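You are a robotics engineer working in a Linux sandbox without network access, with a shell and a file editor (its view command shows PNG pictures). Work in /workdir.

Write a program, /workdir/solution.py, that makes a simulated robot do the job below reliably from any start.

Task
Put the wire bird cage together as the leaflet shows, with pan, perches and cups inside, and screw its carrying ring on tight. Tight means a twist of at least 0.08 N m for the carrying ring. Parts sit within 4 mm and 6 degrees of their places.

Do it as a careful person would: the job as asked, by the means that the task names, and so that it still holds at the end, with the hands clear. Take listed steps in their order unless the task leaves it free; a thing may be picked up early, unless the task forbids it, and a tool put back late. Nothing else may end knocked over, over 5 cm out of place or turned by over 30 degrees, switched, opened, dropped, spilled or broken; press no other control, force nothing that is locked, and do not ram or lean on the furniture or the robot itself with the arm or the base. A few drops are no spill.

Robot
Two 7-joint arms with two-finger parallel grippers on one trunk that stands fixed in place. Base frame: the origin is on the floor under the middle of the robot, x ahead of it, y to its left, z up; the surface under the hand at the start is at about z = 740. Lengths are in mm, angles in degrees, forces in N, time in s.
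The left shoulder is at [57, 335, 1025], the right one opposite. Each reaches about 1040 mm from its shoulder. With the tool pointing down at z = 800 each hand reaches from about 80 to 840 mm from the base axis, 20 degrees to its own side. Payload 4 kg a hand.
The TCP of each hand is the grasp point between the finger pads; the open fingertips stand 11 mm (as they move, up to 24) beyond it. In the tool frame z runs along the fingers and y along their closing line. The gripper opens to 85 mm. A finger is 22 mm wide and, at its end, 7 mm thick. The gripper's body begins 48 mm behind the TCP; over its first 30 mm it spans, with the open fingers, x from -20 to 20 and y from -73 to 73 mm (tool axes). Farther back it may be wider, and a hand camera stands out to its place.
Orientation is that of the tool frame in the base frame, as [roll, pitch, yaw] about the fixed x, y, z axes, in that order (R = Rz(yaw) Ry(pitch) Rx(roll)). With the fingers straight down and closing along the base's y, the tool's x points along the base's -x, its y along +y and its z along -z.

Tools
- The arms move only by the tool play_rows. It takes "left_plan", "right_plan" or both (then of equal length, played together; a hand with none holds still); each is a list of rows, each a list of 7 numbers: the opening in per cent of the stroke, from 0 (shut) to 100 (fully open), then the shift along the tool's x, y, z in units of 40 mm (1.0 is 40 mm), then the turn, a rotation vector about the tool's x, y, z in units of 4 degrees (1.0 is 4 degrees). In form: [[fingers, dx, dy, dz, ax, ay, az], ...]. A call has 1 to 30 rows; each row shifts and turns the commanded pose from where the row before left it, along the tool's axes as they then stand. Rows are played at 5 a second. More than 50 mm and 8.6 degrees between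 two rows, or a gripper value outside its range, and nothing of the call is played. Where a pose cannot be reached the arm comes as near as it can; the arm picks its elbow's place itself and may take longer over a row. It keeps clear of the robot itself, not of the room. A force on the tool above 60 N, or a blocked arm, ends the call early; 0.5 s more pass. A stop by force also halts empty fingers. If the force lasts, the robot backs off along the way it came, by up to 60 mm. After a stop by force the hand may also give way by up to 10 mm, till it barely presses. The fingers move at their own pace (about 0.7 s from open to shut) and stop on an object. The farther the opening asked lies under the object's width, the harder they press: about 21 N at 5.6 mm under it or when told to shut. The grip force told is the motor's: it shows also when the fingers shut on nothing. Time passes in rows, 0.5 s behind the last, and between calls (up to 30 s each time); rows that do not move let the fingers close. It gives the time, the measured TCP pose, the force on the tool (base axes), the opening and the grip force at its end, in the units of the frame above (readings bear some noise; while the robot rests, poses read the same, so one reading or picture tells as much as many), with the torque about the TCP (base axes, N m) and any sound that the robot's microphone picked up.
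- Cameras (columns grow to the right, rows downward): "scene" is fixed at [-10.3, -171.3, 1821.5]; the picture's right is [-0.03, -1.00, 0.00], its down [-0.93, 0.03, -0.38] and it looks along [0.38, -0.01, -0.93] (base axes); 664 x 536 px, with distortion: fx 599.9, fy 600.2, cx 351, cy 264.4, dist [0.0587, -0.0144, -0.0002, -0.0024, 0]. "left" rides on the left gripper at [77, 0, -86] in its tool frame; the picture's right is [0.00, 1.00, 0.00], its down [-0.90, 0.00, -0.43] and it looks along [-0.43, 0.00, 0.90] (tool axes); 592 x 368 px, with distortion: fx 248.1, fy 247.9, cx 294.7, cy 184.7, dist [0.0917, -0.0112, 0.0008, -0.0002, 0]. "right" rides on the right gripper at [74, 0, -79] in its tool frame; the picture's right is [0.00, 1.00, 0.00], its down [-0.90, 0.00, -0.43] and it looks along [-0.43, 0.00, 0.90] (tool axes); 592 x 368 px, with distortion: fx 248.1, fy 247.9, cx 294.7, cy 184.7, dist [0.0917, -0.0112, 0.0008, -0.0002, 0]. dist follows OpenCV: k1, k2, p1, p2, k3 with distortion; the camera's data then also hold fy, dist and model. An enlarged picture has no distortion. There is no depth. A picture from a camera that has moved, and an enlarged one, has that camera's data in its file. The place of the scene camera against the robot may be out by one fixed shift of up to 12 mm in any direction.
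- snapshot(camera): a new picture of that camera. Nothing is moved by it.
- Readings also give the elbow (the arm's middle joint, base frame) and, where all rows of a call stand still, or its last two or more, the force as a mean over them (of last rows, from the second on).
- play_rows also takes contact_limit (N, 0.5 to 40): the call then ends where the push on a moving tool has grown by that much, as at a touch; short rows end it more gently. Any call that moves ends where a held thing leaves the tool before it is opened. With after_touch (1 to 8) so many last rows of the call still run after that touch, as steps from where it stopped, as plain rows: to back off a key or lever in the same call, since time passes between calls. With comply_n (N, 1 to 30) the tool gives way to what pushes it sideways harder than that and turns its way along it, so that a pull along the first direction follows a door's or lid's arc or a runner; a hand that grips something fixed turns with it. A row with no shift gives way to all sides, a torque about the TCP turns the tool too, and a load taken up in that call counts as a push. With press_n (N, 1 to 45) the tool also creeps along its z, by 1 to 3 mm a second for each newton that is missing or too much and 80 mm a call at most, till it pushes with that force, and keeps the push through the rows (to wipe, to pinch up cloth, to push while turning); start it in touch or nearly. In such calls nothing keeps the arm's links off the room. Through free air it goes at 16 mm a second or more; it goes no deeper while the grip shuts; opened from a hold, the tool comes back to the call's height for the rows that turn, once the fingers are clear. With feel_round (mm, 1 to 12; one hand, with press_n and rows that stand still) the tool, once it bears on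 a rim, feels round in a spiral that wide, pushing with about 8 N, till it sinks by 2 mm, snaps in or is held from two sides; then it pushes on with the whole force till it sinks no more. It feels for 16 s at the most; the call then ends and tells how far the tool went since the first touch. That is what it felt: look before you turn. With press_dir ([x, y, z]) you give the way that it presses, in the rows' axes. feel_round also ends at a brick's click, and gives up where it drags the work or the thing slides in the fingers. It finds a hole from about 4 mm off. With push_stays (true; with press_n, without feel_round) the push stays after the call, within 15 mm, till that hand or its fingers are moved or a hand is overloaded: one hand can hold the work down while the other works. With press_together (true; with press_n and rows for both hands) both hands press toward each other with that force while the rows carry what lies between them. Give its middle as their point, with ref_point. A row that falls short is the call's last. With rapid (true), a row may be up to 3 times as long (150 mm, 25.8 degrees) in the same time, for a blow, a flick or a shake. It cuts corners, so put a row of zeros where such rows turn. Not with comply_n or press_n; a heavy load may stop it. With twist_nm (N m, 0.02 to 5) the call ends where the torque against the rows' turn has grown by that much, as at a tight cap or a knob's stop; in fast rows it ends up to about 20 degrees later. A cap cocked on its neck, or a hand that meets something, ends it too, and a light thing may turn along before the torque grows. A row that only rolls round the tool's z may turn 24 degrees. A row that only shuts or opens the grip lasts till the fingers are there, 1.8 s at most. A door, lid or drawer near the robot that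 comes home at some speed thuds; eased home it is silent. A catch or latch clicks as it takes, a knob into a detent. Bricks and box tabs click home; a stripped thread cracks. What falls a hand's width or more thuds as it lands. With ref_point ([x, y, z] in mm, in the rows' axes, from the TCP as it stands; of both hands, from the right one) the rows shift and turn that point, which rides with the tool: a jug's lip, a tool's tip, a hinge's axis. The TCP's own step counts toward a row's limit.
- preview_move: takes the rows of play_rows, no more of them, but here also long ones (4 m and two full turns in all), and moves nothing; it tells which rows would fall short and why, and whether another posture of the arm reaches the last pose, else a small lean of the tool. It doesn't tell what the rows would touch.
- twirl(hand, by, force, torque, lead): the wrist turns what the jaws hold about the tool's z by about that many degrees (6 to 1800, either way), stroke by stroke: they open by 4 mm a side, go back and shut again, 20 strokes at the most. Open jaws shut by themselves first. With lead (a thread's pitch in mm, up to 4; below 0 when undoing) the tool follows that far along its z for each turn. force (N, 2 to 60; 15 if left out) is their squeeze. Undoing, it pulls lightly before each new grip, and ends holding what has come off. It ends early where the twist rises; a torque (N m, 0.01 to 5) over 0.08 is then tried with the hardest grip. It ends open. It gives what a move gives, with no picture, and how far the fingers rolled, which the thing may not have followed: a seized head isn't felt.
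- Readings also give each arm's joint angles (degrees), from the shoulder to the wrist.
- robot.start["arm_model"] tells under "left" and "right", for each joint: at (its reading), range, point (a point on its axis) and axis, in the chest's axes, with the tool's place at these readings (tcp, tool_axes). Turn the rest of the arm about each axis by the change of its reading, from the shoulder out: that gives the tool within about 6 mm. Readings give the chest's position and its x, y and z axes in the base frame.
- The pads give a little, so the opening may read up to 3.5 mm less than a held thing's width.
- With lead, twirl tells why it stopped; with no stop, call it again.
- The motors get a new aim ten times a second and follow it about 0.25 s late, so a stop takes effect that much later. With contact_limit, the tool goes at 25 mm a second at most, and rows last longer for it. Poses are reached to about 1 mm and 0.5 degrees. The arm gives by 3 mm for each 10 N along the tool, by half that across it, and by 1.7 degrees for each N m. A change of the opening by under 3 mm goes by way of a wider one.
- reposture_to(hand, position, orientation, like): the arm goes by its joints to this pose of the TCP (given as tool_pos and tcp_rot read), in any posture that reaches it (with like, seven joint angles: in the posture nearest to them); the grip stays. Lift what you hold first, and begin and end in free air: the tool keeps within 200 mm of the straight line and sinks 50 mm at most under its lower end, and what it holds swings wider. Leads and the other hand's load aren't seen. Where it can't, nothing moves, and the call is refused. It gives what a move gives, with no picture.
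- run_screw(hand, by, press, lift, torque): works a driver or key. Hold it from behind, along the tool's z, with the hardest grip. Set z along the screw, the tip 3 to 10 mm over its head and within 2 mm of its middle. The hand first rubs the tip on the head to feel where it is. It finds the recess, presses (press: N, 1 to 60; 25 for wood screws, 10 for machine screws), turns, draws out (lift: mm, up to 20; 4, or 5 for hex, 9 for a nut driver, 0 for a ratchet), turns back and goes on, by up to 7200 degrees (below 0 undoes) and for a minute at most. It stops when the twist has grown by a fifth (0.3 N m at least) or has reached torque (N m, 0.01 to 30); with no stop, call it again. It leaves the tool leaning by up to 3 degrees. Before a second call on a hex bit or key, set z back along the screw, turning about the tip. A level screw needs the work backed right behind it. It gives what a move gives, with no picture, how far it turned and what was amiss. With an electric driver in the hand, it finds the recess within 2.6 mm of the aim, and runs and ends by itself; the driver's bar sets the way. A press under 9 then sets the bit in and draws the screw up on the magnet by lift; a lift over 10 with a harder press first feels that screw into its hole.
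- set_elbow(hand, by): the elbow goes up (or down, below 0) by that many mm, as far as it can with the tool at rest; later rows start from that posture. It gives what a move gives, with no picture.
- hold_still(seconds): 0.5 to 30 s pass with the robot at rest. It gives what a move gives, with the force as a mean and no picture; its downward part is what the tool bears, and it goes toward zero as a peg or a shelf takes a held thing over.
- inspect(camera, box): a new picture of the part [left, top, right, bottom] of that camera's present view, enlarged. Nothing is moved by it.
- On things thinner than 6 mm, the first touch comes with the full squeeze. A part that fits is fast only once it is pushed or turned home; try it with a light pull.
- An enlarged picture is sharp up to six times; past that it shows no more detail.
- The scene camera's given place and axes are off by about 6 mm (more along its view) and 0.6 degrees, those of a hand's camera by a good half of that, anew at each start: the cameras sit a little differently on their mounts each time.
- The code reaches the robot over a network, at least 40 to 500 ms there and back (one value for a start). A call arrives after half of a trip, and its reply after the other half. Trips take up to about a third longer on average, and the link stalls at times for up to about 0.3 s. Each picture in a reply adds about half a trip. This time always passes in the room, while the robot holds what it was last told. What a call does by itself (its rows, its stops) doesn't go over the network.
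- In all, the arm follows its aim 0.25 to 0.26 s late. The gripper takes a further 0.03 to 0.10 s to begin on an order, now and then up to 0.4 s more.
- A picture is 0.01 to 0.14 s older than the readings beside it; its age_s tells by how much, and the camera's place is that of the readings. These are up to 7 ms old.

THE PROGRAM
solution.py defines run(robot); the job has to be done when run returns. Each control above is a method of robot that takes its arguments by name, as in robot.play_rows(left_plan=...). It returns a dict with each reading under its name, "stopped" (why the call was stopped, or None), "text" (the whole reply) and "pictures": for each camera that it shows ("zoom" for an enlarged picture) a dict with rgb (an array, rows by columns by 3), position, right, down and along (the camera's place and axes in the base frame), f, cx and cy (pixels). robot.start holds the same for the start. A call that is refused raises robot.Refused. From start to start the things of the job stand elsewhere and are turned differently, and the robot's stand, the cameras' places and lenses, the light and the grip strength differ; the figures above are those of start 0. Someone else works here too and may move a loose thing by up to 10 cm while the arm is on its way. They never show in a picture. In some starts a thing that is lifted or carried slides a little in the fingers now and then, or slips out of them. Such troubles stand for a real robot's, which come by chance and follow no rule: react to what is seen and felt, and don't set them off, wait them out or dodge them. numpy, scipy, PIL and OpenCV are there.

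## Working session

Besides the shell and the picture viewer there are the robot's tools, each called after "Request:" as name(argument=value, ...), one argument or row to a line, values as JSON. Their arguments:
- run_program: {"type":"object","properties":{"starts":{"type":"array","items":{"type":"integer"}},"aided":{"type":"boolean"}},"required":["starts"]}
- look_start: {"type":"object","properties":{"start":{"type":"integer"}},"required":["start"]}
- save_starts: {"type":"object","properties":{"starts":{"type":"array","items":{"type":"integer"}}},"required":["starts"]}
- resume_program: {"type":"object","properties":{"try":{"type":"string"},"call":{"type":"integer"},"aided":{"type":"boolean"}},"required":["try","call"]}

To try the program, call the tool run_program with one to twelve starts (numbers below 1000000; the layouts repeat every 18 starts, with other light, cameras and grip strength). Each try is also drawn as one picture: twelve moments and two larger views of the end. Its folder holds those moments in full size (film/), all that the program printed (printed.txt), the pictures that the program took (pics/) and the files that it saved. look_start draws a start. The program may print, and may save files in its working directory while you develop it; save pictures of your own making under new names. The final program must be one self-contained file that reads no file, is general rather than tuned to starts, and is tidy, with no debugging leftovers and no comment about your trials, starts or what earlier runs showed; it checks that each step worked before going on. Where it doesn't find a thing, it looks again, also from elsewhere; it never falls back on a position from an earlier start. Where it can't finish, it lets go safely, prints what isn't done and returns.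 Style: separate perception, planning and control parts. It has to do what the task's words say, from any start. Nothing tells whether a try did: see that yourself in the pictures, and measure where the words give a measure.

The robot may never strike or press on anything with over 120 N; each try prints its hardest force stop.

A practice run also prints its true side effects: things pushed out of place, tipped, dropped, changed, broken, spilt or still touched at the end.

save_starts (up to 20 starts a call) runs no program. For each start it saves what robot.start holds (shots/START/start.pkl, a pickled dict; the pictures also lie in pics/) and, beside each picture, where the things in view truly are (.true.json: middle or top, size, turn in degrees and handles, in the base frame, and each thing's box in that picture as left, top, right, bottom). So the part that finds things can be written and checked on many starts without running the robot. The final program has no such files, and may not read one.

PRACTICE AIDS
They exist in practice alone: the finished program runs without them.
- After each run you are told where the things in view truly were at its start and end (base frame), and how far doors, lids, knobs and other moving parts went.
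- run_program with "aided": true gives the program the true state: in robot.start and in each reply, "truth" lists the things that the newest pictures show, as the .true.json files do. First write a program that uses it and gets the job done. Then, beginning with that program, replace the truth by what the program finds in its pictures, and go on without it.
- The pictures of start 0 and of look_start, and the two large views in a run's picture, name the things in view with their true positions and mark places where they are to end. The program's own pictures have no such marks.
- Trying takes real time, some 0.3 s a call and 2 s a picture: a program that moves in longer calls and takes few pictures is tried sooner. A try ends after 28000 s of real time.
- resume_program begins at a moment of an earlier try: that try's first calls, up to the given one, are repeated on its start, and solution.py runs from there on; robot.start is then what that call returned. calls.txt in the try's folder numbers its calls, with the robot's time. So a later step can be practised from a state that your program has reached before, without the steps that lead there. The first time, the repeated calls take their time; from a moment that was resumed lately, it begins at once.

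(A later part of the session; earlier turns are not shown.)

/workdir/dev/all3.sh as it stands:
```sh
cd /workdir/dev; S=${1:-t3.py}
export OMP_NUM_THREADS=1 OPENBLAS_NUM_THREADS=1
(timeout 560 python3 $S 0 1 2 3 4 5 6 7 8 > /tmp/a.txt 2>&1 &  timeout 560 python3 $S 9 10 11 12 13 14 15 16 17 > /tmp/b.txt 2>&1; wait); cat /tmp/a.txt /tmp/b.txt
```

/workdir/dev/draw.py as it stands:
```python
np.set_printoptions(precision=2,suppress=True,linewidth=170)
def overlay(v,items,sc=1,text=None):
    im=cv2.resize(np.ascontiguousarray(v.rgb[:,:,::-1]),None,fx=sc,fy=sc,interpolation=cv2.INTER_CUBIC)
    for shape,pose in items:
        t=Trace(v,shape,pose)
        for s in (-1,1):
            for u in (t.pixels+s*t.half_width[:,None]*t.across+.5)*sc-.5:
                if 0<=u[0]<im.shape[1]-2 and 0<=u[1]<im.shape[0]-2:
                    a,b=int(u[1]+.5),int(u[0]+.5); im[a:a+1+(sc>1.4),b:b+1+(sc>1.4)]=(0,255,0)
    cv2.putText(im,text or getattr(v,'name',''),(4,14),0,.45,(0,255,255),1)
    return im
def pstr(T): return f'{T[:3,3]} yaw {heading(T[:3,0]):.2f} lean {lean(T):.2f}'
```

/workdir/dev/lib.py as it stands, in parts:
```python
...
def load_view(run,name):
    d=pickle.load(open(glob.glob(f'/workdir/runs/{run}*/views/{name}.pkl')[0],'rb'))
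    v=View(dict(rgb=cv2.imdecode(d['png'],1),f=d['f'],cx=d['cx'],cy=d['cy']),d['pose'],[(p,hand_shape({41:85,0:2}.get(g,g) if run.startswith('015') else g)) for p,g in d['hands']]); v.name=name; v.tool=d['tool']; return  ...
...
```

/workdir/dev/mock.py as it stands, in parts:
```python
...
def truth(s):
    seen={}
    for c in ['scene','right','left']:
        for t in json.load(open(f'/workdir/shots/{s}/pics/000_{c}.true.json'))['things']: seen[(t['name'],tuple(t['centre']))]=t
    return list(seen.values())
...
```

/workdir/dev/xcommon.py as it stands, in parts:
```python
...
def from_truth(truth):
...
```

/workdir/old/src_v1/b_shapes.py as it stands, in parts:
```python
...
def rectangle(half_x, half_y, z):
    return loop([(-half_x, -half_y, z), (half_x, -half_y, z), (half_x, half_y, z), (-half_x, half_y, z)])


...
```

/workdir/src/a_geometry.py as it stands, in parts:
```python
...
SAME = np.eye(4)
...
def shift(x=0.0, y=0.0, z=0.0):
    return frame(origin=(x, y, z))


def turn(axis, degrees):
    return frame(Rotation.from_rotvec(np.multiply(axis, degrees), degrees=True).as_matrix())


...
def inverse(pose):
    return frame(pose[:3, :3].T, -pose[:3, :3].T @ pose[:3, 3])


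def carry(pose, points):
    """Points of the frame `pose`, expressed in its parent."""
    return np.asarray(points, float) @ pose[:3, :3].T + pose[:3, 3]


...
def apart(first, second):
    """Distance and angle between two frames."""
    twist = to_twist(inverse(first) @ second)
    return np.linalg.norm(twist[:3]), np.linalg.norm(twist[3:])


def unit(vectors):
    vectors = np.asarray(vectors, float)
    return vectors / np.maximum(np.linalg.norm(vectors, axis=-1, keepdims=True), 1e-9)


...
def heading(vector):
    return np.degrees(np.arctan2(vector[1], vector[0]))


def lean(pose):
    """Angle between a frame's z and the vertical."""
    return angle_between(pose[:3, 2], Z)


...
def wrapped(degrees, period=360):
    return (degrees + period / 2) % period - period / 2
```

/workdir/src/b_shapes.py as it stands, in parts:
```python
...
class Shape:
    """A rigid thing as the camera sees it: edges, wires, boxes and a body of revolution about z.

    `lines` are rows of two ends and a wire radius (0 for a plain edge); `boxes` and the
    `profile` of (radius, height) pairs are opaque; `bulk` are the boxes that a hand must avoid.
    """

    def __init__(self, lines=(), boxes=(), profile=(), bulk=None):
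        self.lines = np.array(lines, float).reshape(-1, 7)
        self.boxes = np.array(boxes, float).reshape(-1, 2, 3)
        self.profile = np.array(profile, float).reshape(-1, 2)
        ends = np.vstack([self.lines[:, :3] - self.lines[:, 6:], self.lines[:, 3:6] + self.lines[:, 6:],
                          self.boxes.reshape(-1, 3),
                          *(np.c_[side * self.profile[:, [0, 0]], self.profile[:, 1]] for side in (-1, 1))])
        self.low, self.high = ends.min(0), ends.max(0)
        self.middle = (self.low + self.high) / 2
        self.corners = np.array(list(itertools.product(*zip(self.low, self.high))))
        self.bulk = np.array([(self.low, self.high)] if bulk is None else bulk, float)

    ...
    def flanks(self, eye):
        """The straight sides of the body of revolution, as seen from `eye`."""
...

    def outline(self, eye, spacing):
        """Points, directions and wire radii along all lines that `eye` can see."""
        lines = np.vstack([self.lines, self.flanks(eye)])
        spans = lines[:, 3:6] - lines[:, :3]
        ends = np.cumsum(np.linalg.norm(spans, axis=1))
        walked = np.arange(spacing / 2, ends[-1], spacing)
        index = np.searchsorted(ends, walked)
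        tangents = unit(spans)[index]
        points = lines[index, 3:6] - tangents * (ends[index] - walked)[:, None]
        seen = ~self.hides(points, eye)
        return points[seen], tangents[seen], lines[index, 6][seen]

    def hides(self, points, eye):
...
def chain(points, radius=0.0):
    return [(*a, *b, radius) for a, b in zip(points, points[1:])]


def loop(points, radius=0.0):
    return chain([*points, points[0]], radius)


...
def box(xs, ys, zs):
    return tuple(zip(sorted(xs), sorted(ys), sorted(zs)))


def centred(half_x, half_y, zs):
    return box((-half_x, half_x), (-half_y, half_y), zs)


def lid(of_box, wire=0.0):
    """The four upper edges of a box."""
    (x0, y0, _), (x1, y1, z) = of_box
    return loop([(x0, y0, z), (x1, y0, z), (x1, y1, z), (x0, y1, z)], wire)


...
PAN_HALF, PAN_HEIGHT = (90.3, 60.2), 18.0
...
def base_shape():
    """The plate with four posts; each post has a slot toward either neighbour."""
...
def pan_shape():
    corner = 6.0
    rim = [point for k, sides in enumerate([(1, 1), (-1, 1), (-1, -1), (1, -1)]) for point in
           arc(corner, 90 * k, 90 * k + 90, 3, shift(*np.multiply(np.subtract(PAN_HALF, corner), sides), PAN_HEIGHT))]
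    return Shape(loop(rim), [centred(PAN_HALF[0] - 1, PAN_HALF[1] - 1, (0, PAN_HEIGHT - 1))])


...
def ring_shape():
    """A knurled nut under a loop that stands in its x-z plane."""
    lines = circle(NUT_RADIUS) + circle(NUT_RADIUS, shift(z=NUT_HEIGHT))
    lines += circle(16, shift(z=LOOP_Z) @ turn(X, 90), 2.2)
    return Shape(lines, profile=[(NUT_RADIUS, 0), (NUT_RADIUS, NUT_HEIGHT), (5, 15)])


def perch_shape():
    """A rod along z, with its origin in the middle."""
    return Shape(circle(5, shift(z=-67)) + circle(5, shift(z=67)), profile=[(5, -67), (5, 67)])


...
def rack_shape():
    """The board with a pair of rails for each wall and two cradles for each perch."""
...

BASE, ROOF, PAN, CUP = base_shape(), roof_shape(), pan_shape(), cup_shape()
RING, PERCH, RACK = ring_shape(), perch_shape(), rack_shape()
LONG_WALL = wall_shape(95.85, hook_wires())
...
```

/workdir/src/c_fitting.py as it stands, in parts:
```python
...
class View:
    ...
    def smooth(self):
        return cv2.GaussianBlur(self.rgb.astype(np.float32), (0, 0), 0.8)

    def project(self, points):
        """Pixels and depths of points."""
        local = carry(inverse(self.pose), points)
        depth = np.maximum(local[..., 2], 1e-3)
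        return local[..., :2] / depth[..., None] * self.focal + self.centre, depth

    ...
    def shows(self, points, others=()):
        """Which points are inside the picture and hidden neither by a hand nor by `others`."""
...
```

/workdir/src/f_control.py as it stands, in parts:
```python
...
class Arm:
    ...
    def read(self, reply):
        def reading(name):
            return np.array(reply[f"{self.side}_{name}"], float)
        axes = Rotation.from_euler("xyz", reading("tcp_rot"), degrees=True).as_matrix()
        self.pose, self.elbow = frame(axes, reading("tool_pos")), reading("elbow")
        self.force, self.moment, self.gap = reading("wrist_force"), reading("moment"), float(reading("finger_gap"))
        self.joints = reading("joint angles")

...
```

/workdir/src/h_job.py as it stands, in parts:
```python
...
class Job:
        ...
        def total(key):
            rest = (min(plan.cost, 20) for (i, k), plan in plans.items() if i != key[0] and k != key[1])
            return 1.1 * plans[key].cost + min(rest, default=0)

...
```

View /workdir/view/a.png

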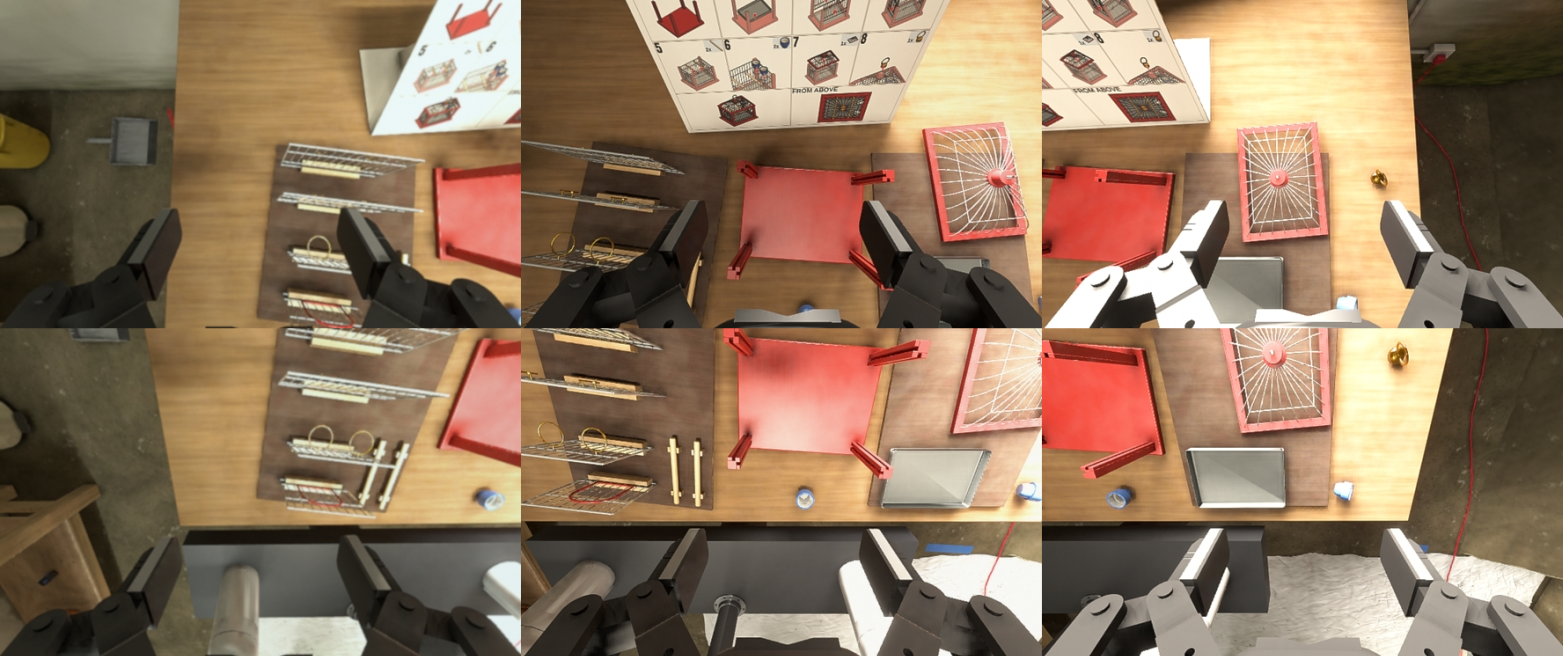

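View /workdir/start0/pics/000_scene.png

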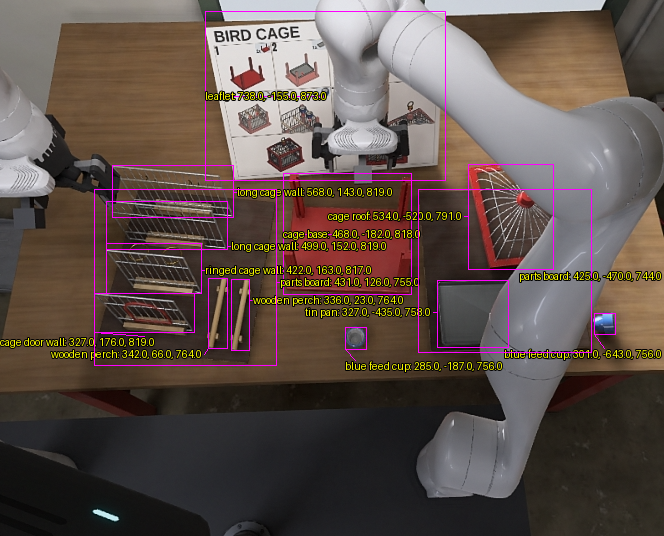

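```bash
cd /workdir; python3 - <<'PYEOF'
import re
s=open('src/b_shapes.py').read()
s=s.replace('''BASE, ROOF, PAN, CUP = base_shape()''','''def leaflet_shape():
    """A sheet that leans back on its stand."""
    half, foot, top = 210.0, (-96.5, 2.0), (37.0, 265.0)
    sheet = loop([(-half, *foot), (half, *foot), (half, *top), (-half, *top)])
    ends = np.linspace(foot, top, 7)
    return Shape(sheet, bulk=[box((-half, half), (y, 96), (0, z)) for y, z in zip(ends[:, 0], ends[1:, 1])])


BASE, ROOF, PAN, CUP = base_shape()''')
s=s.replace("RING, PERCH, RACK = ring_shape(), perch_shape(), rack_shape()","RING, PERCH, RACK, LEAFLET = ring_shape(), perch_shape(), rack_shape(), leaflet_shape()")
open('src/b_shapes.py','w').write(s)
PYEOF
cat > src/d_spotting.py <<'PYEOF'

# ----------------------------------------------------------------------------
# Perception: spotting a shape anywhere on the table
# ----------------------------------------------------------------------------

BEARINGS = 8
SIGHTLINES = unit([way for way in itertools.product(range(-2, 3), repeat=3) if max(map(abs, way)) == 2])
FLAT = 15.0     # things may lie on what is lower than this


@lru_cache(maxsize=None)
def sketches(shape, count=72):
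    """For each sightline, `count` points of the shape's outline and their directions."""
    result = []
    for sightline in SIGHTLINES:
        points, tangents, _ = shape.outline(shape.middle + 450 * sightline, np.ptp(shape.corners, axis=0).max() / 100)
        keep = np.flatnonzero(abs(tangents @ sightline) < 0.95)
        keep = keep[np.linspace(0, len(keep) - 1, count).astype(int)]
        result.append(np.vstack([points[keep], tangents[keep]]))
    return np.array(result, np.float32)


class EdgeMap:
    """The edges of a view by direction, without those of the hands and of the `known` (pose, shape) pairs."""

    def __init__(self, view, known, table):
        self.view, self.scale, self.levels = view, view.focal / (1.1 * (view.eye[2] - table)), {}
        across, down = (cv2.Sobel(view.smooth, -1, *order, scale=1 / 8) for order in ((1, 0), (0, 1)))
        doubled = ((across + 1j * down) ** 2).sum(-1)
        slope = np.sqrt(abs(doubled))
        strength = slope ** 2 / (slope ** 2 + (3 + 0.05 * cv2.blur(view.smooth.mean(-1), (25, 25))) ** 2)
        self.open = np.zeros(strength.shape, np.uint8)
        self.open[2:-2, 2:-2] = 1
        solids = [(pose, solid) for pose, shape in view.screens for solid in shape.boxes]
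        solids += [(pose, solid) for pose, shape in known for solid in shape.bulk
                   if solid[1, 2] > FLAT or lean(pose) > 20]
        for pose, (low, high) in solids:
            pixels, depth = view.project(carry(pose, list(itertools.product(*zip(low - 2, high + 2)))))
            if depth.min() > 5:
                cv2.fillConvexPoly(self.open, cv2.convexHull(pixels.astype(np.int32)), 0)
        self.planes = [self.open * strength * np.maximum(-np.cos(np.angle(doubled) - 2 * np.pi * k / BEARINGS), 0) ** 2
                       for k in range(BEARINGS)]

    def level(self, tolerance):
        """How much more than by chance there is an edge within `tolerance` mm of each pixel."""
        if tolerance not in self.levels:
            size, wide = 2 * round(tolerance * self.scale) + 1, (round((8 * tolerance + 20) * self.scale),) * 2
            share = cv2.blur(self.open.astype(np.float32), wide) + 1e-3
            near = (self.open * cv2.blur(cv2.dilate(plane.astype(np.float32), np.ones((size, size))), (3, 3))
                    for plane in self.planes)
            self.levels[tolerance] = np.array([self.open * (plane - cv2.blur(plane, wide) / share) for plane in near])
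        return self.levels[tolerance]

    def tally(self, shape, poses, tolerance):
        """For each pose, the support for the shape's outline and the share of it that is in view."""
        view, support, seen = self.view, np.zeros(len(poses)), np.zeros(len(poses))
        middles = poses[:, :3, :3] @ shape.middle + poses[:, :3, 3]
        pixels, depth = view.project(middles)
        border = np.ptp(shape.corners, axis=0).max() / 2 * self.scale
        inside = np.flatnonzero(np.all((pixels > -border) & (pixels < view.size + border), axis=1) & (depth > 100))
        for rows in np.array_split(inside, 1 + len(inside) // 1000):
            sightlines = np.einsum("ni,nij->nj", view.eye - middles[rows], poses[rows, :3, :3]) @ SIGHTLINES.T
            relative = (inverse(view.pose) @ poses[rows]).astype(np.float32)
            turned = relative[:, :3, :3] @ sketches(shape)[sightlines.argmax(1)].transpose(0, 2, 1)
            points, tangents = np.split(turned, 2, axis=2)
            points = points + relative[:, :3, 3:]
            flat = points[:, :2] / np.maximum(points[:, 2:], 1)
            run = tangents[:, :2] - flat * tangents[:, 2:]
            bearing = np.rint(np.arctan2(run[:, 1], run[:, 0]) * (BEARINGS / np.pi)).astype(int) % BEARINGS
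            column, row = (np.clip(flat[:, k] * view.focal + float(view.centre[k] + 0.5), 0, view.size[k] - 1)
                           .astype(int) for k in (0, 1))
            support[rows] = self.level(tolerance)[bearing, row, column].mean(1)
            seen[rows] = self.open[row, column].mean(1)
        return support, seen


def at_rest(shape, tipped):
    """The pose of a shape that lies turned by `tipped` on the plane z = 0, with its middle over the origin."""
    points = carry(tipped, shape.lines[:, :3])
    return shift(*-carry(tipped, shape.middle)[:2], -(points[:, 2] - shape.lines[:, 6]).min()) @ tipped


def distinct(shape, poses, scores, spacing, count):
    """Indices of the best poses that put the shape's corners `spacing` apart."""
    order = np.argsort(-scores)[:200 * count]
    corners = poses[order, :3, :3] @ shape.corners.T + poses[order, :3, 3:]
    chosen, left = [], np.ones(len(order), bool)
    while left.any() and len(chosen) < count:
        best = left.argmax()
        chosen.append(order[best])
        left &= np.linalg.norm(corners - corners[best], axis=1).mean(1) > spacing
    return chosen


def scan(maps, shape, poses, step, tilt, count):
    """The `count` likeliest poses of a shape, from tries that are `step` mm apart and may be off by `tilt` degrees."""
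    def scores(tries, tolerance):
        support, seen = np.sum([edges.tally(shape, tries, tolerance) for edges in maps], axis=0)
        return support / (seen + 1.0)

    random, radius = np.random.default_rng(0), np.linalg.norm(shape.high - shape.middle)
    poses = poses[distinct(shape, poses, scores(poses, 0.7 * step), 2.5 * step, 120)]
    for tolerance in (0.45 * step, 0.45 * step, 0.25 * step, 0.25 * step, 0.12 * step, 0.12 * step):
        swing = np.degrees(tolerance / radius)
        twists = random.normal(size=(len(poses), 60, 6)) * [tolerance, tolerance, 0.6 * tolerance, *[min(swing, tilt)] * 2, swing]
        twists[:, 0] = 0
        turns = Rotation.from_rotvec(twists[..., 3:].reshape(-1, 3), degrees=True).as_matrix().reshape(-1, 60, 3, 3)
        tries = np.repeat(poses[:, None], 60, 1)
        tries[..., :3, :3] = turns @ tries[..., :3, :3]
        tries[..., :3, 3] += twists[..., :3] + (poses[:, None, :3, :3] - tries[..., :3, :3]) @ shape.middle
        merit = scores(tries.reshape(-1, 4, 4), tolerance).reshape(-1, 60)
        poses, merit = tries[np.arange(len(poses)), merit.argmax(1)], merit.max(1)
        keep = distinct(shape, poses, merit, step, max(count, int(0.7 * len(poses))))
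        poses, merit = poses[keep], merit[keep]
    return poses[:count], merit[:count]


def spread_over(shape, rests, low, high, height, step):
    """Poses of a shape at rest all over a rectangle. `rests` are pairs of a tipping and the yaw after which it repeats."""
    radius = np.linalg.norm((shape.high - shape.middle))
    lying = np.array([turn(Z, yaw) @ at_rest(shape, tipped) for tipped, period in rests
                      for yaw in np.arange(0, period, np.degrees(1.3 * step / radius))])
    places = np.stack(np.meshgrid(*(np.arange(a, b, step) for a, b in zip(low, high)), [height]), -1).reshape(-1, 3)
    poses = np.repeat(lying[None].astype(np.float32), len(places), 0)
    poses[..., :3, 3] += places[:, None]
    return poses.reshape(-1, 4, 4)
PYEOF
cat > dev/t7.py <<'PYEOF'
from mock import *
import lib; locate=lib.locate
def runname(n): return glob.glob(f'/workdir/runs/02[234]_start{n+18}')[0].split('/')[-1]
def survey(n,js=(0,)):
    r=runname(n); return [load_view(r,f's{k}_{j}') for k in range(6) for j in js if os.path.exists(f'/workdir/runs/{r}/views/s{k}_{j}.pkl')]
if __name__=='__main__':
  for n in map(int,sys.argv[1:]):
    T=from_truth(truth(n)); views=survey(n); known=[]
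    for shape,rests,step in [(BASE,[(SAME,180)],14),(RACK,[(SAME,360)],16),(LEAFLET,[(SAME,360)],20),(ROOF,[(SAME,180)],12),(PAN,[(SAME,180)],12)]:
        t0=time.time()
        maps=[EdgeMap(v,known,740) for v in views]
        P=spread_over(shape,rests,(200,-800),(900,450),744,step)
        poses,m=scan(maps,shape,P,step,0.3,4)
        tr=[t for t in T if t.shape is shape or (shape is LEAFLET and t.name=='leaflet')]
        err=[(np.linalg.norm((p-tr[0].pose)[:3,3]),wrapped(heading(p[:3,0])-heading(tr[0].pose[:3,0]),rests[0][1])) for p in poses] if tr else []
        print(n,[k for k,v in vars(lib).items() if v is shape][0],len(P),f'{time.time()-t0:.1f}s',m,' '.join(f'{a:.0f}/{b:.1f}' for a,b in err),flush=True)
        known.append((poses[0].astype(float),shape))
PYEOF
cd dev; export OMP_NUM_THREADS=1; python3 t7.py 0 1
```

```text
Traceback (most recent call last):
  File "/workdir/dev/t7.py", line 13, in <module>
    poses,m=scan(maps,shape,P,step,0.3,4)
            ~~~~^^^^^^^^^^^^^^^^^^^^^^^^^
  File "/workdir/src/d_spotting.py", line 102, in scan
    poses = poses[distinct(shape, poses, scores(poses, 0.7 * step), 2.5 * step, 120)]
                                         ~~~~~~^^^^^^^^^^^^^^^^^^^
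  File "/workdir/src/d_spotting.py", line 98, in scores
    support, seen = np.sum([edges.tally(shape, tries, tolerance) for edges in maps], axis=0)
                            ~~~~~~~~~~~^^^^^^^^^^^^^^^^^^^^^^^^^
  File "/workdir/src/d_spotting.py", line 64, in tally
    turned = relative[:, :3, :3] @ sketches(shape)[sightlines.argmax(1)].transpose(0, 2, 1)
                                   ~~~~~~~~^^^^^^^
  File "/workdir/src/d_spotting.py", line 18, in sketches
    keep = keep[np.linspace(0, len(keep) - 1, count).astype(int)]
           ~~~~^^^^^^^^^^^^^^^^^^^^^^^^^^^^^^^^^^^^^^^^^^^^^^^^^^
IndexError: index 0 is out of bounds for axis 0 with size 0
```

```bash
cd /workdir; python3 - <<'PYEOF'
s=open('src/d_spotting.py').read()
a=s.index('@lru_cache'); b=s.index('class EdgeMap')
s=s[:a]+'''@lru_cache(maxsize=None)
def sketch(shape, sightline, count=72):
    """Columns of `count` points of a shape's outline and then of their directions, as seen along a sightline."""
    eye = shape.middle + 450 * SIGHTLINES[sightline]
    points, tangents, _ = shape.outline(eye, (shape.high - shape.low).max() / 100)
    keep = np.flatnonzero(abs(tangents @ SIGHTLINES[sightline]) < 0.95)
    keep = keep[np.linspace(0, len(keep) - 1, count).astype(int)]
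    return np.vstack([points[keep], tangents[keep]]).T.astype(np.float32)


'''+s[b:]
s=s.replace('''        for rows in np.array_split(inside, 1 + len(inside) // 1000):
            sightlines = np.einsum("ni,nij->nj", view.eye - middles[rows], poses[rows, :3, :3]) @ SIGHTLINES.T
            relative = (inverse(view.pose) @ poses[rows]).astype(np.float32)
            turned = relative[:, :3, :3] @ sketches(shape)[sightlines.argmax(1)].transpose(0, 2, 1)
            points, tangents = np.split(turned, 2, axis=2)
''','''        outward = np.einsum("ni,nij->nj", view.eye - middles[inside], poses[inside, :3, :3])
        sightlines = (outward @ SIGHTLINES.T).argmax(1)
        for sightline in np.unique(sightlines):
            rows = inside[sightlines == sightline]
            relative = (inverse(view.pose) @ poses[rows]).astype(np.float32)
            points, tangents = np.split(relative[:, :3, :3] @ sketch(shape, sightline), 2, axis=2)
''')
open('src/d_spotting.py','w').write(s)
PYEOF
cd dev; export OMP_NUM_THREADS=1; python3 t7.py 0 1
```

```text
0 BASE 130500 6.0s [0.28 0.17 0.15 0.14] 6/0.1 25/0.1 42/1.8 42/-89.2
0 RACK 229416 8.6s [0.15 0.11 0.1  0.09] 1/0.3 5/-179.4 45/0.6 95/-0.3
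0 LEAFLET 138915 5.1s [0.25 0.25 0.25 0.25] 576/86.4 6/0.2 548/87.6 605/86.9
0 ROOF 179655 6.5s [0.21 0.2  0.1  0.1 ] 2/0.0 5/0.0 722/-12.0 700/-12.9
0 PAN 136290 5.5s [0.2  0.2  0.19 0.19] 20/0.4 236/-85.3 182/-88.9 194/-85.0
1 BASE 130500 4.8s [0.24 0.24 0.13 0.1 ] 2/0.7 1/0.8 42/-88.7 40/89.3
1 RACK 229416 8.4s [0.15 0.09 0.08 0.08] 1/-0.6 41/-0.7 3/179.2 544/-85.3
1 LEAFLET 138915 5.1s [0.38 0.38 0.37 0.37] 453/-1.4 424/-0.8 429/-0.2 545/-0.4
1 ROOF 179655 6.8s [0.19 0.13 0.13 0.12] 3/0.6 162/0.3 163/0.5 28/2.0
1 PAN 136290 5.6s [0.21 0.19 0.19 0.19] 250/0.4 281/-0.1 224/0.4 197/-0.9
```

```bash
cd /workdir/dev; cat > v2.py <<'PYEOF'
from t7 import *
n=int(sys.argv[1]); T=from_truth(truth(n)); views=survey(n)
items=[(LEAFLET if t.name=='leaflet' else t.shape,t.pose) for t in T if t.shape in (PAN,) or t.name=='leaflet']
ims=[overlay(views[k],items) for k in (1,3,5)]
for k in (1,3,5):
    e=EdgeMap(views[k],[],740); a=np.array(e.planes); im=np.dstack([a[0]+a[1]*.5+a[7]*.5,a[4]+a[3]*.5+a[5]*.5,a[2]+a[6]]); ims.append(np.clip(im*200,0,255).astype(np.uint8))
sheet(ims,3,'a',0.88)
PYEOF
python3 v2.py 1
```

```text
(no output)
```

View /workdir/view/a.png

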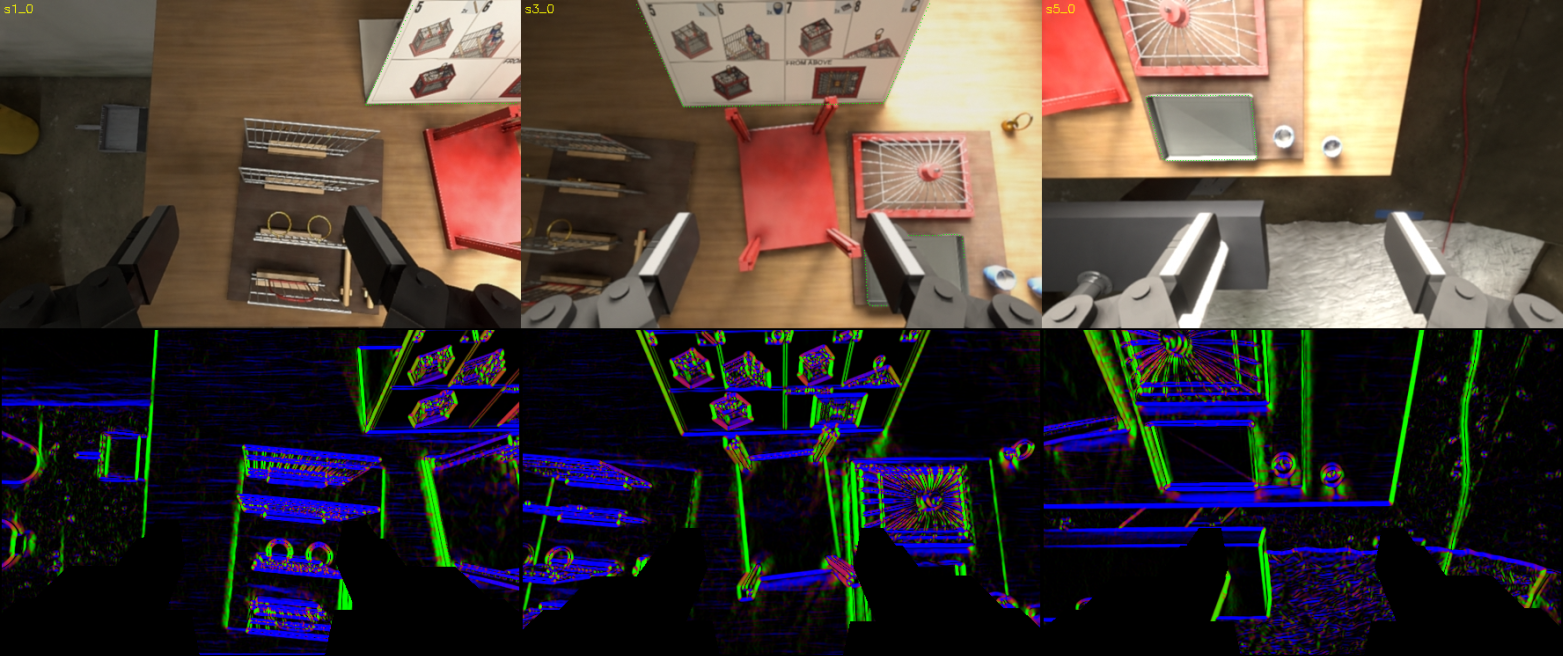

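```bash
cd /workdir; python3 - <<'PYEOF'
s=open('src/d_spotting.py').read()
s=s.replace('''BEARINGS = 8
''','''BEARINGS, STRETCHES = 8, 8
''')
s=s.replace('''        """For each pose, the support for the shape's outline and the share of it that is in view."""
        view, support, seen = self.view, np.zeros(len(poses)), np.zeros(len(poses))
''','''        """For each pose and stretch of the shape's outline, its support and the share of it that is in view."""
        view, result = self.view, np.zeros((2, len(poses), STRETCHES), np.float32)
''')
s=s.replace('''            support[rows] = self.level(tolerance)[bearing, row, column].mean(1)
            seen[rows] = self.open[row, column].mean(1)
        return support, seen
''','''            for total, values in zip(result, (self.level(tolerance)[bearing, row, column], self.open[row, column])):
                total[rows] = values.reshape(len(rows), STRETCHES, -1).mean(2)
        return result
''')
s=s.replace('''        support, seen = np.sum([edges.tally(shape, tries, tolerance) for edges in maps], axis=0)
        return support / (seen + 1.0)
''','''        support, seen = sum(edges.tally(shape, tries, tolerance) for edges in maps)
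        stretches = support / (seen + 1.0)
        return stretches.mean(1) - 0.6 * stretches.std(1)
''')
open('src/d_spotting.py','w').write(s)
s=open('src/b_shapes.py').read()
s=s.replace('''    sheet = loop([(-half, *foot), (half, *foot), (half, *top), (-half, *top)])
    ends = np.linspace(foot, top, 7)
''','''    ends = np.linspace(foot, top, 7)
    sheet = chain([(-half, *ends[3]), (-half, *foot), (half, *foot), (half, *ends[3])])
''')
s=s.replace('''    return Shape(sheet, bulk=[box((-half, half), (y, 96), (0, z)) for y, z in zip(ends[:, 0], ends[1:, 1])])''','''    return Shape(sheet, bulk=[box((-half, half), (y, 96), (0, z)) for y, z in zip(ends[:, 0], ends[1:, 1])])''')
open('src/b_shapes.py','w').write(s)
PYEOF
cd dev; sed -i 's/timeout 560/timeout 570/g' all3.sh; bash all3.sh t7.py
```

```text
0 BASE 130500 7.0s [0.28 0.12 0.11 0.08] 1/0.4 25/-0.1 42/2.3 43/-89.8
0 RACK 229416 10.0s [0.12 0.06 0.05 0.05] 1/-0.0 9/-179.5 37/-1.3 15/8.5
0 LEAFLET 119070 5.9s [0.31 0.31 0.3  0.3 ] 564/87.5 597/86.9 635/86.7 609/86.7
0 ROOF 179655 8.2s [0.18 0.17 0.05 0.05] 5/0.4 2/0.5 211/83.8 372/84.7
0 PAN 136290 6.5s [0.17 0.13 0.11 0.11] 20/0.4 180/-89.1 345/85.5 346/85.6
1 BASE 130500 6.0s [0.22 0.21 0.07 0.06] 3/0.2 3/0.3 45/-87.9 389/-5.9
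1 RACK 229416 10.8s [0.12 0.07 0.06 0.05] 1/-0.4 46/0.1 16/-3.4 114/0.0
1 LEAFLET 119070 6.2s [0.4  0.4  0.39 0.39] 476/-1.9 446/-0.6 518/-0.6 431/-0.9
1 ROOF 179655 7.3s [0.16 0.08 0.07 0.07] 3/1.0 164/0.8 50/2.4 176/-2.0
1 PAN 136290 6.8s [0.16 0.15 0.14 0.11] 251/1.1 14/0.7 43/0.3 314/-3.2
2 BASE 130500 5.9s [0.29 0.1  0.07 0.07] 2/0.2 43/-0.2 45/86.9 403/-87.8
2 RACK 229416 12.8s [0.1  0.06 0.06 0.05] 7/0.6 45/0.1 71/-179.7 53/-1.8
2 LEAFLET 119070 9.8s [0.35 0.35 0.28 0.25] 650/90.0 620/90.1 583/-0.2 617/0.6
2 ROOF 179655 10.8s [0.1  0.08 0.07 0.06] 4/1.2 744/19.6 709/-75.5 805/-73.9
2 PAN 136290 8.8s [0.17 0.12 0.12 0.12] 19/-0.0 543/-5.5 248/84.1 248/84.2
3 BASE 130500 3.3s [0.06 0.06 0.05 0.05] 233/70.7 537/-17.7 536/-17.5 548/-17.5
3 RACK 229416 5.2s [0.11 0.06 0.05 0.05] 4/-0.8 97/1.1 48/-1.3 91/-3.3
3 LEAFLET 119070 3.6s [0.28 0.28 0.28 0.27] 627/-85.1 678/5.4 577/-85.1 602/-85.3
3 ROOF 179655 4.3s [0.04 0.04 0.04 0.04] 653/-48.5 801/-68.5 644/-47.3 764/14.8
3 PAN 136290 3.9s [0.08 0.07 0.07 0.06] 601/88.6 545/-87.3 603/-89.5 546/-86.5
4 BASE 130500 9.6s [0.26 0.26 0.07 0.05] 2/0.5 1/0.4 11/8.1 42/-89.3
4 RACK 229416 17.5s [0.12 0.05 0.05 0.05] 2/0.5 83/2.9 95/1.3 83/-0.1
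4 LEAFLET 119070 10.5s [0.41 0.39 0.38 0.38] 485/1.1 524/1.4 456/0.9 552/0.2
4 ROOF 179655 12.6s [0.14 0.12 0.05 0.04] 4/1.6 8/1.4 441/-88.2 382/9.7
4 PAN 136290 10.6s [0.2  0.14 0.13 0.1 ] 21/-0.1 223/-2.5 341/-0.7 325/4.5
5 BASE 130500 9.1s [0.14 0.14 0.08 0.08] 4/-0.3 7/-0.8 346/3.1 578/-88.3
5 RACK 229416 15.5s [0.1  0.07 0.06 0.05] 2/-0.2 43/-1.6 74/179.6 66/179.8
5 LEAFLET 119070 9.5s [0.34 0.32 0.3  0.3 ] 628/87.2 421/-2.6 610/-2.5 437/-3.6
5 ROOF 179655 11.4s [0.14 0.08 0.07 0.06] 3/-0.2 57/-2.5 11/4.9 162/-1.0
5 PAN 136290 9.5s [0.18 0.16 0.15 0.14] 23/-0.4 335/-4.0 238/-4.3 224/-4.3
6 BASE 130500 7.8s [0.17 0.08 0.07 0.06] 2/0.2 23/-4.3 21/3.4 365/16.0
6 RACK 229416 13.8s [0.13 0.07 0.05 0.05] 1/-0.7 38/1.1 90/-1.5 6/178.5
6 LEAFLET 119070 8.1s [0.32 0.31 0.3  0.3 ] 608/78.9 613/78.4 656/78.2 680/78.4
6 ROOF 179655 10.3s [0.18 0.06 0.05 0.05] 4/0.9 64/-0.4 14/-2.8 635/11.3
6 PAN 136290 9.9s [0.14 0.1  0.1  0.1 ] 18/-1.2 185/89.8 320/75.6 207/76.3
7 BASE 130500 8.7s [0.18 0.06 0.06 0.05] 2/-0.1 360/-20.2 16/8.0 46/83.6
7 RACK 229416 15.9s [0.12 0.06 0.06 0.06] 5/-0.3 39/0.2 86/-168.9 99/1.4
7 LEAFLET 119070 9.2s [0.32 0.32 0.31 0.31] 526/89.3 536/89.6 564/88.8 593/88.8
7 ROOF 179655 11.3s [0.17 0.07 0.06 0.05] 3/0.1 66/-0.1 625/85.0 592/-9.0
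7 PAN 136290 9.8s [0.2  0.11 0.1  0.09] 10/0.8 802/-0.2 245/16.5 97/-7.0
8 BASE 130500 9.1s [0.19 0.18 0.06 0.05] 9/0.0 10/-0.1 197/3.4 41/-88.9
8 RACK 229416 15.4s [0.1  0.07 0.05 0.04] 5/-0.4 78/-1.7 51/-0.5 525/160.4
8 LEAFLET 119070 8.7s [0.3  0.3  0.29 0.29] 540/95.9 555/95.5 574/95.2 610/95.4
8 ROOF 179655 10.0s [0.12 0.05 0.05 0.04] 10/0.7 641/9.4 162/-6.1 616/-82.5
8 PAN 136290 9.3s [0.17 0.11 0.1  0.09] 28/2.0 193/89.4 417/85.9 291/-7.3
9 BASE 130500 7.1s [0.21 0.07 0.05 0.05] 2/0.1 40/1.5 36/6.8 329/4.2
9 RACK 229416 9.8s [0.12 0.06 0.06 0.05] 2/0.5 50/1.6 157/2.2 73/-177.6
9 LEAFLET 119070 5.7s [0.41 0.41 0.36 0.34] 
9 ROOF 179655 8.3s [0.16 0.07 0.06 0.05] 2/-0.1 161/-0.5 58/1.5 180/89.3
9 PAN 136290 6.5s [0.1  0.09 0.09 0.08] 19/-0.9 206/0.4 653/86.3 276/0.8
10 BASE 130500 6.0s [0.12 0.07 0.06 0.06] 6/1.0 382/82.8 351/-10.3 374/81.4
10 RACK 229416 11.0s [0.12 0.07 0.05 0.05] 1/0.1 47/-1.1 102/1.2 44/-1.8
10 LEAFLET 119070 6.2s [0.3  0.3  0.29 0.28] 540/100.0 555/100.6 579/99.6 614/100.0
10 ROOF 179655 7.3s [0.17 0.07 0.06 0.06] 4/0.5 65/1.1 167/-0.2 165/-0.6
10 PAN 136290 7.0s [0.15 0.1  0.09 0.09] 16/0.2 324/-79.1 216/-78.2 655/-87.7
11 BASE 130500 6.2s [0.23 0.07 0.07 0.06] 3/0.0 530/-32.0 356/-30.3 531/-31.5
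11 RACK 229416 13.7s [0.1  0.06 0.06 0.05] 1/0.8 84/180.0 66/-177.5 155/3.6
11 LEAFLET 119070 10.0s [0.35 0.34 0.34 0.32] 
11 ROOF 179655 10.8s [0.17 0.07 0.05 0.05] 4/-0.1 62/1.0 625/-1.0 410/-7.9
11 PAN 136290 9.1s [0.22 0.14 0.13 0.12] 17/0.1 315/-5.9 377/-6.7 250/-5.3
12 BASE 130500 8.8s [0.25 0.07 0.07 0.06] 1/-0.2 44/-87.6 359/-11.6 41/-89.1
12 RACK 229416 16.6s [0.11 0.06 0.06 0.05] 2/-0.7 43/1.0 44/0.3 27/8.8
12 LEAFLET 119070 9.6s [0.32 0.31 0.3  0.29] 592/8.5 636/98.4 664/98.3 676/7.9
12 ROOF 179655 13.2s [0.19 0.11 0.08 0.06] 1/0.3 63/1.1 57/0.7 38/-89.2
12 PAN 136290 10.7s [0.11 0.1  0.09 0.09] 239/12.2 263/13.5 371/5.4 541/2.0
13 BASE 130500 9.8s [0.15 0.14 0.08 0.08] 3/-0.5 1/-0.7 5/4.6 15/3.6
13 RACK 229416 16.8s [0.11 0.06 0.06 0.05] 3/-0.0 98/1.8 19/4.4 5/-178.0
13 LEAFLET 119070 9.8s [0.31 0.31 0.3  0.3 ] 546/90.9 3/0.3 553/91.2 583/91.3
13 ROOF 179655 11.5s [0.2  0.08 0.05 0.05] 4/0.9 64/-0.5 459/-85.5 531/-88.7
13 PAN 136290 10.0s [0.17 0.16 0.15 0.13] 15/0.5 153/-88.7 152/-90.0 27/0.3
14 BASE 130500 8.8s [0.16 0.06 0.05 0.05] 3/-0.0 352/-63.8 355/26.2 361/21.6
14 RACK 229416 14.9s [0.13 0.07 0.07 0.05] 2/-0.7 97/0.9 46/-0.0 50/-1.1
14 LEAFLET 119070 8.0s [0.32 0.31 0.31 0.28] 561/87.3 575/86.8 596/87.2 636/86.8
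14 ROOF 179655 10.2s [0.2  0.09 0.09 0.07] 2/0.3 27/1.6 63/0.1 66/0.5
14 PAN 136290 8.6s [0.16 0.11 0.1  0.1 ] 15/0.2 293/-26.8 177/-5.0 268/-26.2
15 BASE 130500 8.1s [0.27 0.07 0.07 0.06] 3/0.2 40/-0.1 305/-1.1 316/82.0
15 RACK 229416 16.1s [0.12 0.06 0.05 0.05] 1/0.1 40/2.1 85/-1.8 47/0.8
15 LEAFLET 119070 9.4s [0.35 0.35 0.28 0.27] 633/96.2 582/95.9 4/-0.2 566/5.2
15 ROOF 179655 11.6s [0.12 0.05 0.04 0.04] 8/1.6 727/-59.4 762/37.2 731/-66.5
15 PAN 136290 10.0s [0.14 0.13 0.12 0.11] 28/-1.3 674/-11.1 300/87.0 399/86.1
16 BASE 130500 8.8s [0.23 0.11 0.09 0.07] 4/0.6 20/0.5 43/1.4 40/-87.6
16 RACK 229416 17.0s [0.11 0.07 0.06 0.05] 3/-0.4 99/1.3 39/0.7 10/-178.8
16 LEAFLET 119070 9.2s [0.3  0.3  0.29 0.29] 588/88.8 601/87.9 644/88.7 609/87.8
16 ROOF 179655 11.6s [0.16 0.06 0.06 0.06] 4/1.3 177/0.9 293/-1.6 349/-0.1
16 PAN 136290 8.9s [0.12 0.11 0.11 0.11] 7/-1.7 17/1.6 297/-2.7 295/-2.9
17 BASE 130500 7.9s [0.21 0.09 0.08 0.07] 7/0.7 41/-1.4 40/-0.1 198/1.1
17 RACK 229416 14.2s [0.12 0.06 0.05 0.05] 2/-0.1 43/-1.3 10/178.5 66/-179.7
17 LEAFLET 119070 8.2s [0.36 0.35 0.33 0.32] 470/-2.8 575/-3.5 463/-3.3 460/-2.2
17 ROOF 179655 9.4s [0.18 0.1  0.06 0.06] 1/0.6 60/1.3 895/-0.4 799/-0.5
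17 PAN 136290 8.6s [0.14 0.14 0.13 0.12] 769/-0.5 736/0.5 804/0.3 698/0.6
```

```bash
cd /workdir/dev; cat > v3.py <<'PYEOF'
from t7 import *
ims=[]
for n in (0,1,8,12,15,17):
    T=from_truth(truth(n)); views=survey(n,(1,2)); p=[t for t in T if t.shape is PAN][0].pose
    best=[]
    for v in views:
        u,d=v.project(carry(p,PAN.corners))
        if v.shows(carry(p,PAN.corners)).all(): best.append((d.mean(),v,u))
    if not best: continue
    _,v,u=min(best,key=lambda b:b[0]); lo=np.maximum(u.min(0)-20,0).astype(int); hi=(u.max(0)+20).astype(int)
    ims.append(cv2.resize(v.rgb[lo[1]:hi[1],lo[0]:hi[0],::-1],None,fx=1.7,fy=1.7,interpolation=cv2.INTER_CUBIC))
# leaflet rectified
for n in (0,15):
    T=from_truth(truth(n)); v=survey(n)[3]; p=[t for t in T if t.name=='leaflet'][0].pose
    xs=np.arange(-230,230.); ss=np.arange(300,-20,-1.); d=unit(np.array([37+96.5,263.]))
    P=np.stack(np.broadcast_arrays(xs[None],(-96.5+d[0]*ss)[:,None],(2+d[1]*ss)[:,None]),-1)
    u=v.project(carry(p,P))[0].astype(np.float32); im=cv2.remap(v.rgb[:,:,::-1],u[...,0],u[...,1],cv2.INTER_CUBIC)
    for s in range(0,300,50): cv2.line(im,(0,300-s),(12,300-s),(0,255,0),1)
    ims.append(im)
sheet(ims,4,'a',0.85)
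PYEOF
python3 v3.py
```

```text
(no output)
```

View /workdir/view/a.png

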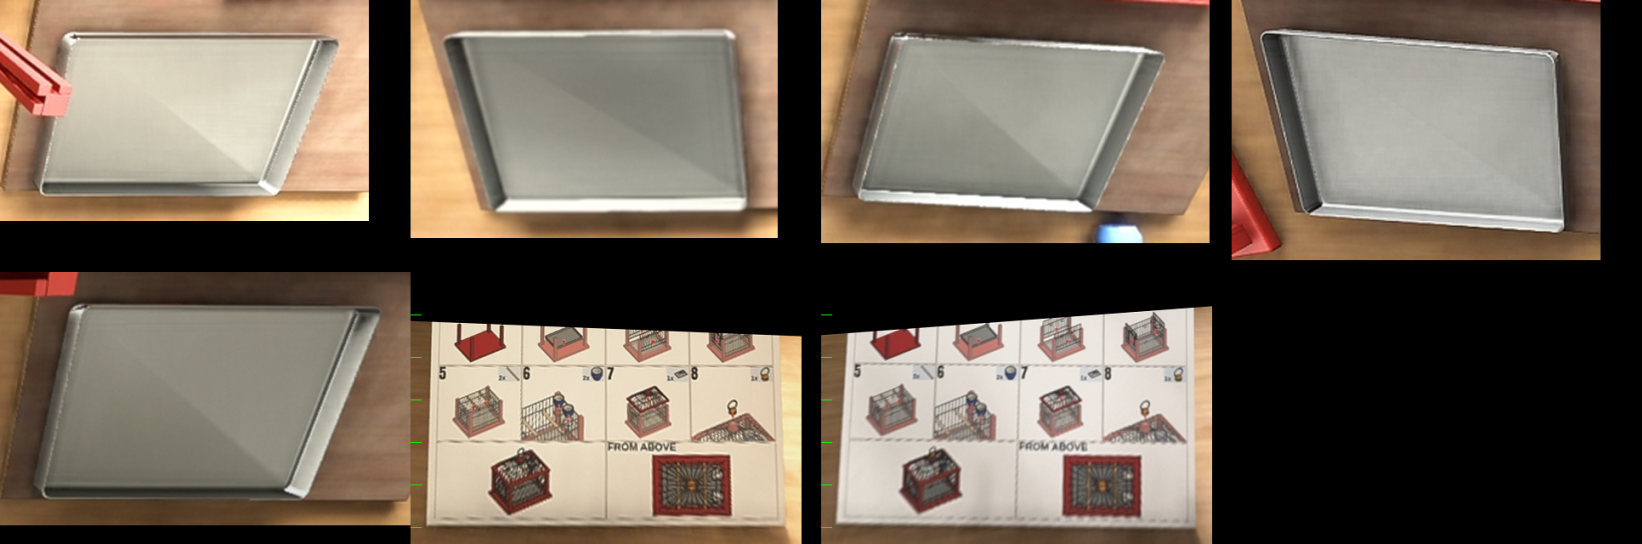

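```bash
cd /workdir; python3 - <<'PYEOF'
s=open('src/b_shapes.py').read()
a=s.index('def leaflet_shape'); b=s.index('BASE, ROOF, PAN, CUP =')
s=s[:a]+'''def leaflet_shape():
    """A sheet that leans back on its stand, with the lines between its pictures."""
    half, sheet = 210.0, shift(0, -96.5, 2) @ turn(X, 63.1)
    strokes = [[(-half, 191), (-half, 0), (half, 0), (half, 191)], [(-half, 101), (half, 101)],
               [(-half, 191), (half, 191)], [(0, 0), (0, 191)], *([(x, 101), (x, 191)] for x in (-99.5, 99.5))]
    lines = [line for stroke in strokes for line in chain(list(carry(sheet, [(x, y, 0) for x, y in stroke])))]
    steps = carry(sheet, np.outer(np.linspace(0, 295, 7), Y))
    return Shape(lines, bulk=[box((-half, half), (y, 96), (0, z)) for y, z in zip(steps[:, 1], steps[1:, 2])])


'''+s[b:]
s=s.replace('''    `profile` of (radius, height) pairs are opaque; `bulk` are the boxes that a hand must avoid.
    """

    def __init__(self, lines=(), boxes=(), profile=(), bulk=None):
        self.lines = np.array(lines, float).reshape(-1, 7)
''','''    `profile` of (radius, height) pairs are opaque; `bulk` are the boxes that a hand must avoid;
    `vague` are more lines, which help to spot the thing but not to measure it.
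    """

    def __init__(self, lines=(), boxes=(), profile=(), bulk=None, vague=()):
        self.lines, self.vague = (np.array(rows, float).reshape(-1, 7) for rows in (lines, vague))
''')
s=s.replace('''                          self.boxes.reshape(-1, 3),
''','''                          self.boxes.reshape(-1, 3), np.reshape([] if bulk is None else bulk, (-1, 3)),
''')
s=s.replace('''        return points[seen], tangents[seen], lines[index, 6][seen]
''','''        return points[seen], tangents[seen], lines[index, 6][seen]
''')
s=s.replace('''    def outline(self, eye, spacing):
        """Points, directions and wire radii along all lines that `eye` can see."""
        lines = np.vstack([self.lines, self.flanks(eye)])
''','''    def outline(self, eye, spacing, roughly=False):
        """Points, directions and wire radii along all lines that `eye` can see."""
        lines = np.vstack([self.lines, self.flanks(eye), self.vague if roughly else self.vague[:0]])
''')
s=s.replace('''    return Shape(loop(rim), [centred(PAN_HALF[0] - 1, PAN_HALF[1] - 1, (0, PAN_HEIGHT - 1))])''','''    return Shape(loop(rim), vague=lid(centred(PAN_HALF[0] - 1, PAN_HALF[1] - 1, (0, 0))),
                 bulk=[centred(*PAN_HALF, (0, PAN_HEIGHT))])''')
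open('src/b_shapes.py','w').write(s)
s=open('src/d_spotting.py').read()
s=s.replace("(shape.high - shape.low).max() / 100)","(shape.high - shape.low).max() / 100, roughly=True)")
open('src/d_spotting.py','w').write(s)
PYEOF
grep -n "PAN\b" src/*.py | head -20
```

```text
src/b_shapes.py:242:BASE, ROOF, PAN, CUP = base_shape(), roof_shape(), pan_shape(), cup_shape()
src/e_planning.py:218:PAN_RECIPE = Recipe(PAN, [[shift(z=FLOOR_Z) @ spin for spin in spins(2)]], spins(2),
src/h_job.py:169:                self.line_up(arm, recipe, seat, hover - 15, 1.2 if recipe.shape is PAN else 2)
src/h_job.py:170:                if recipe.shape is PAN and arm.feel(Z * (height - self.height_over(arm, seat)), 3):
```

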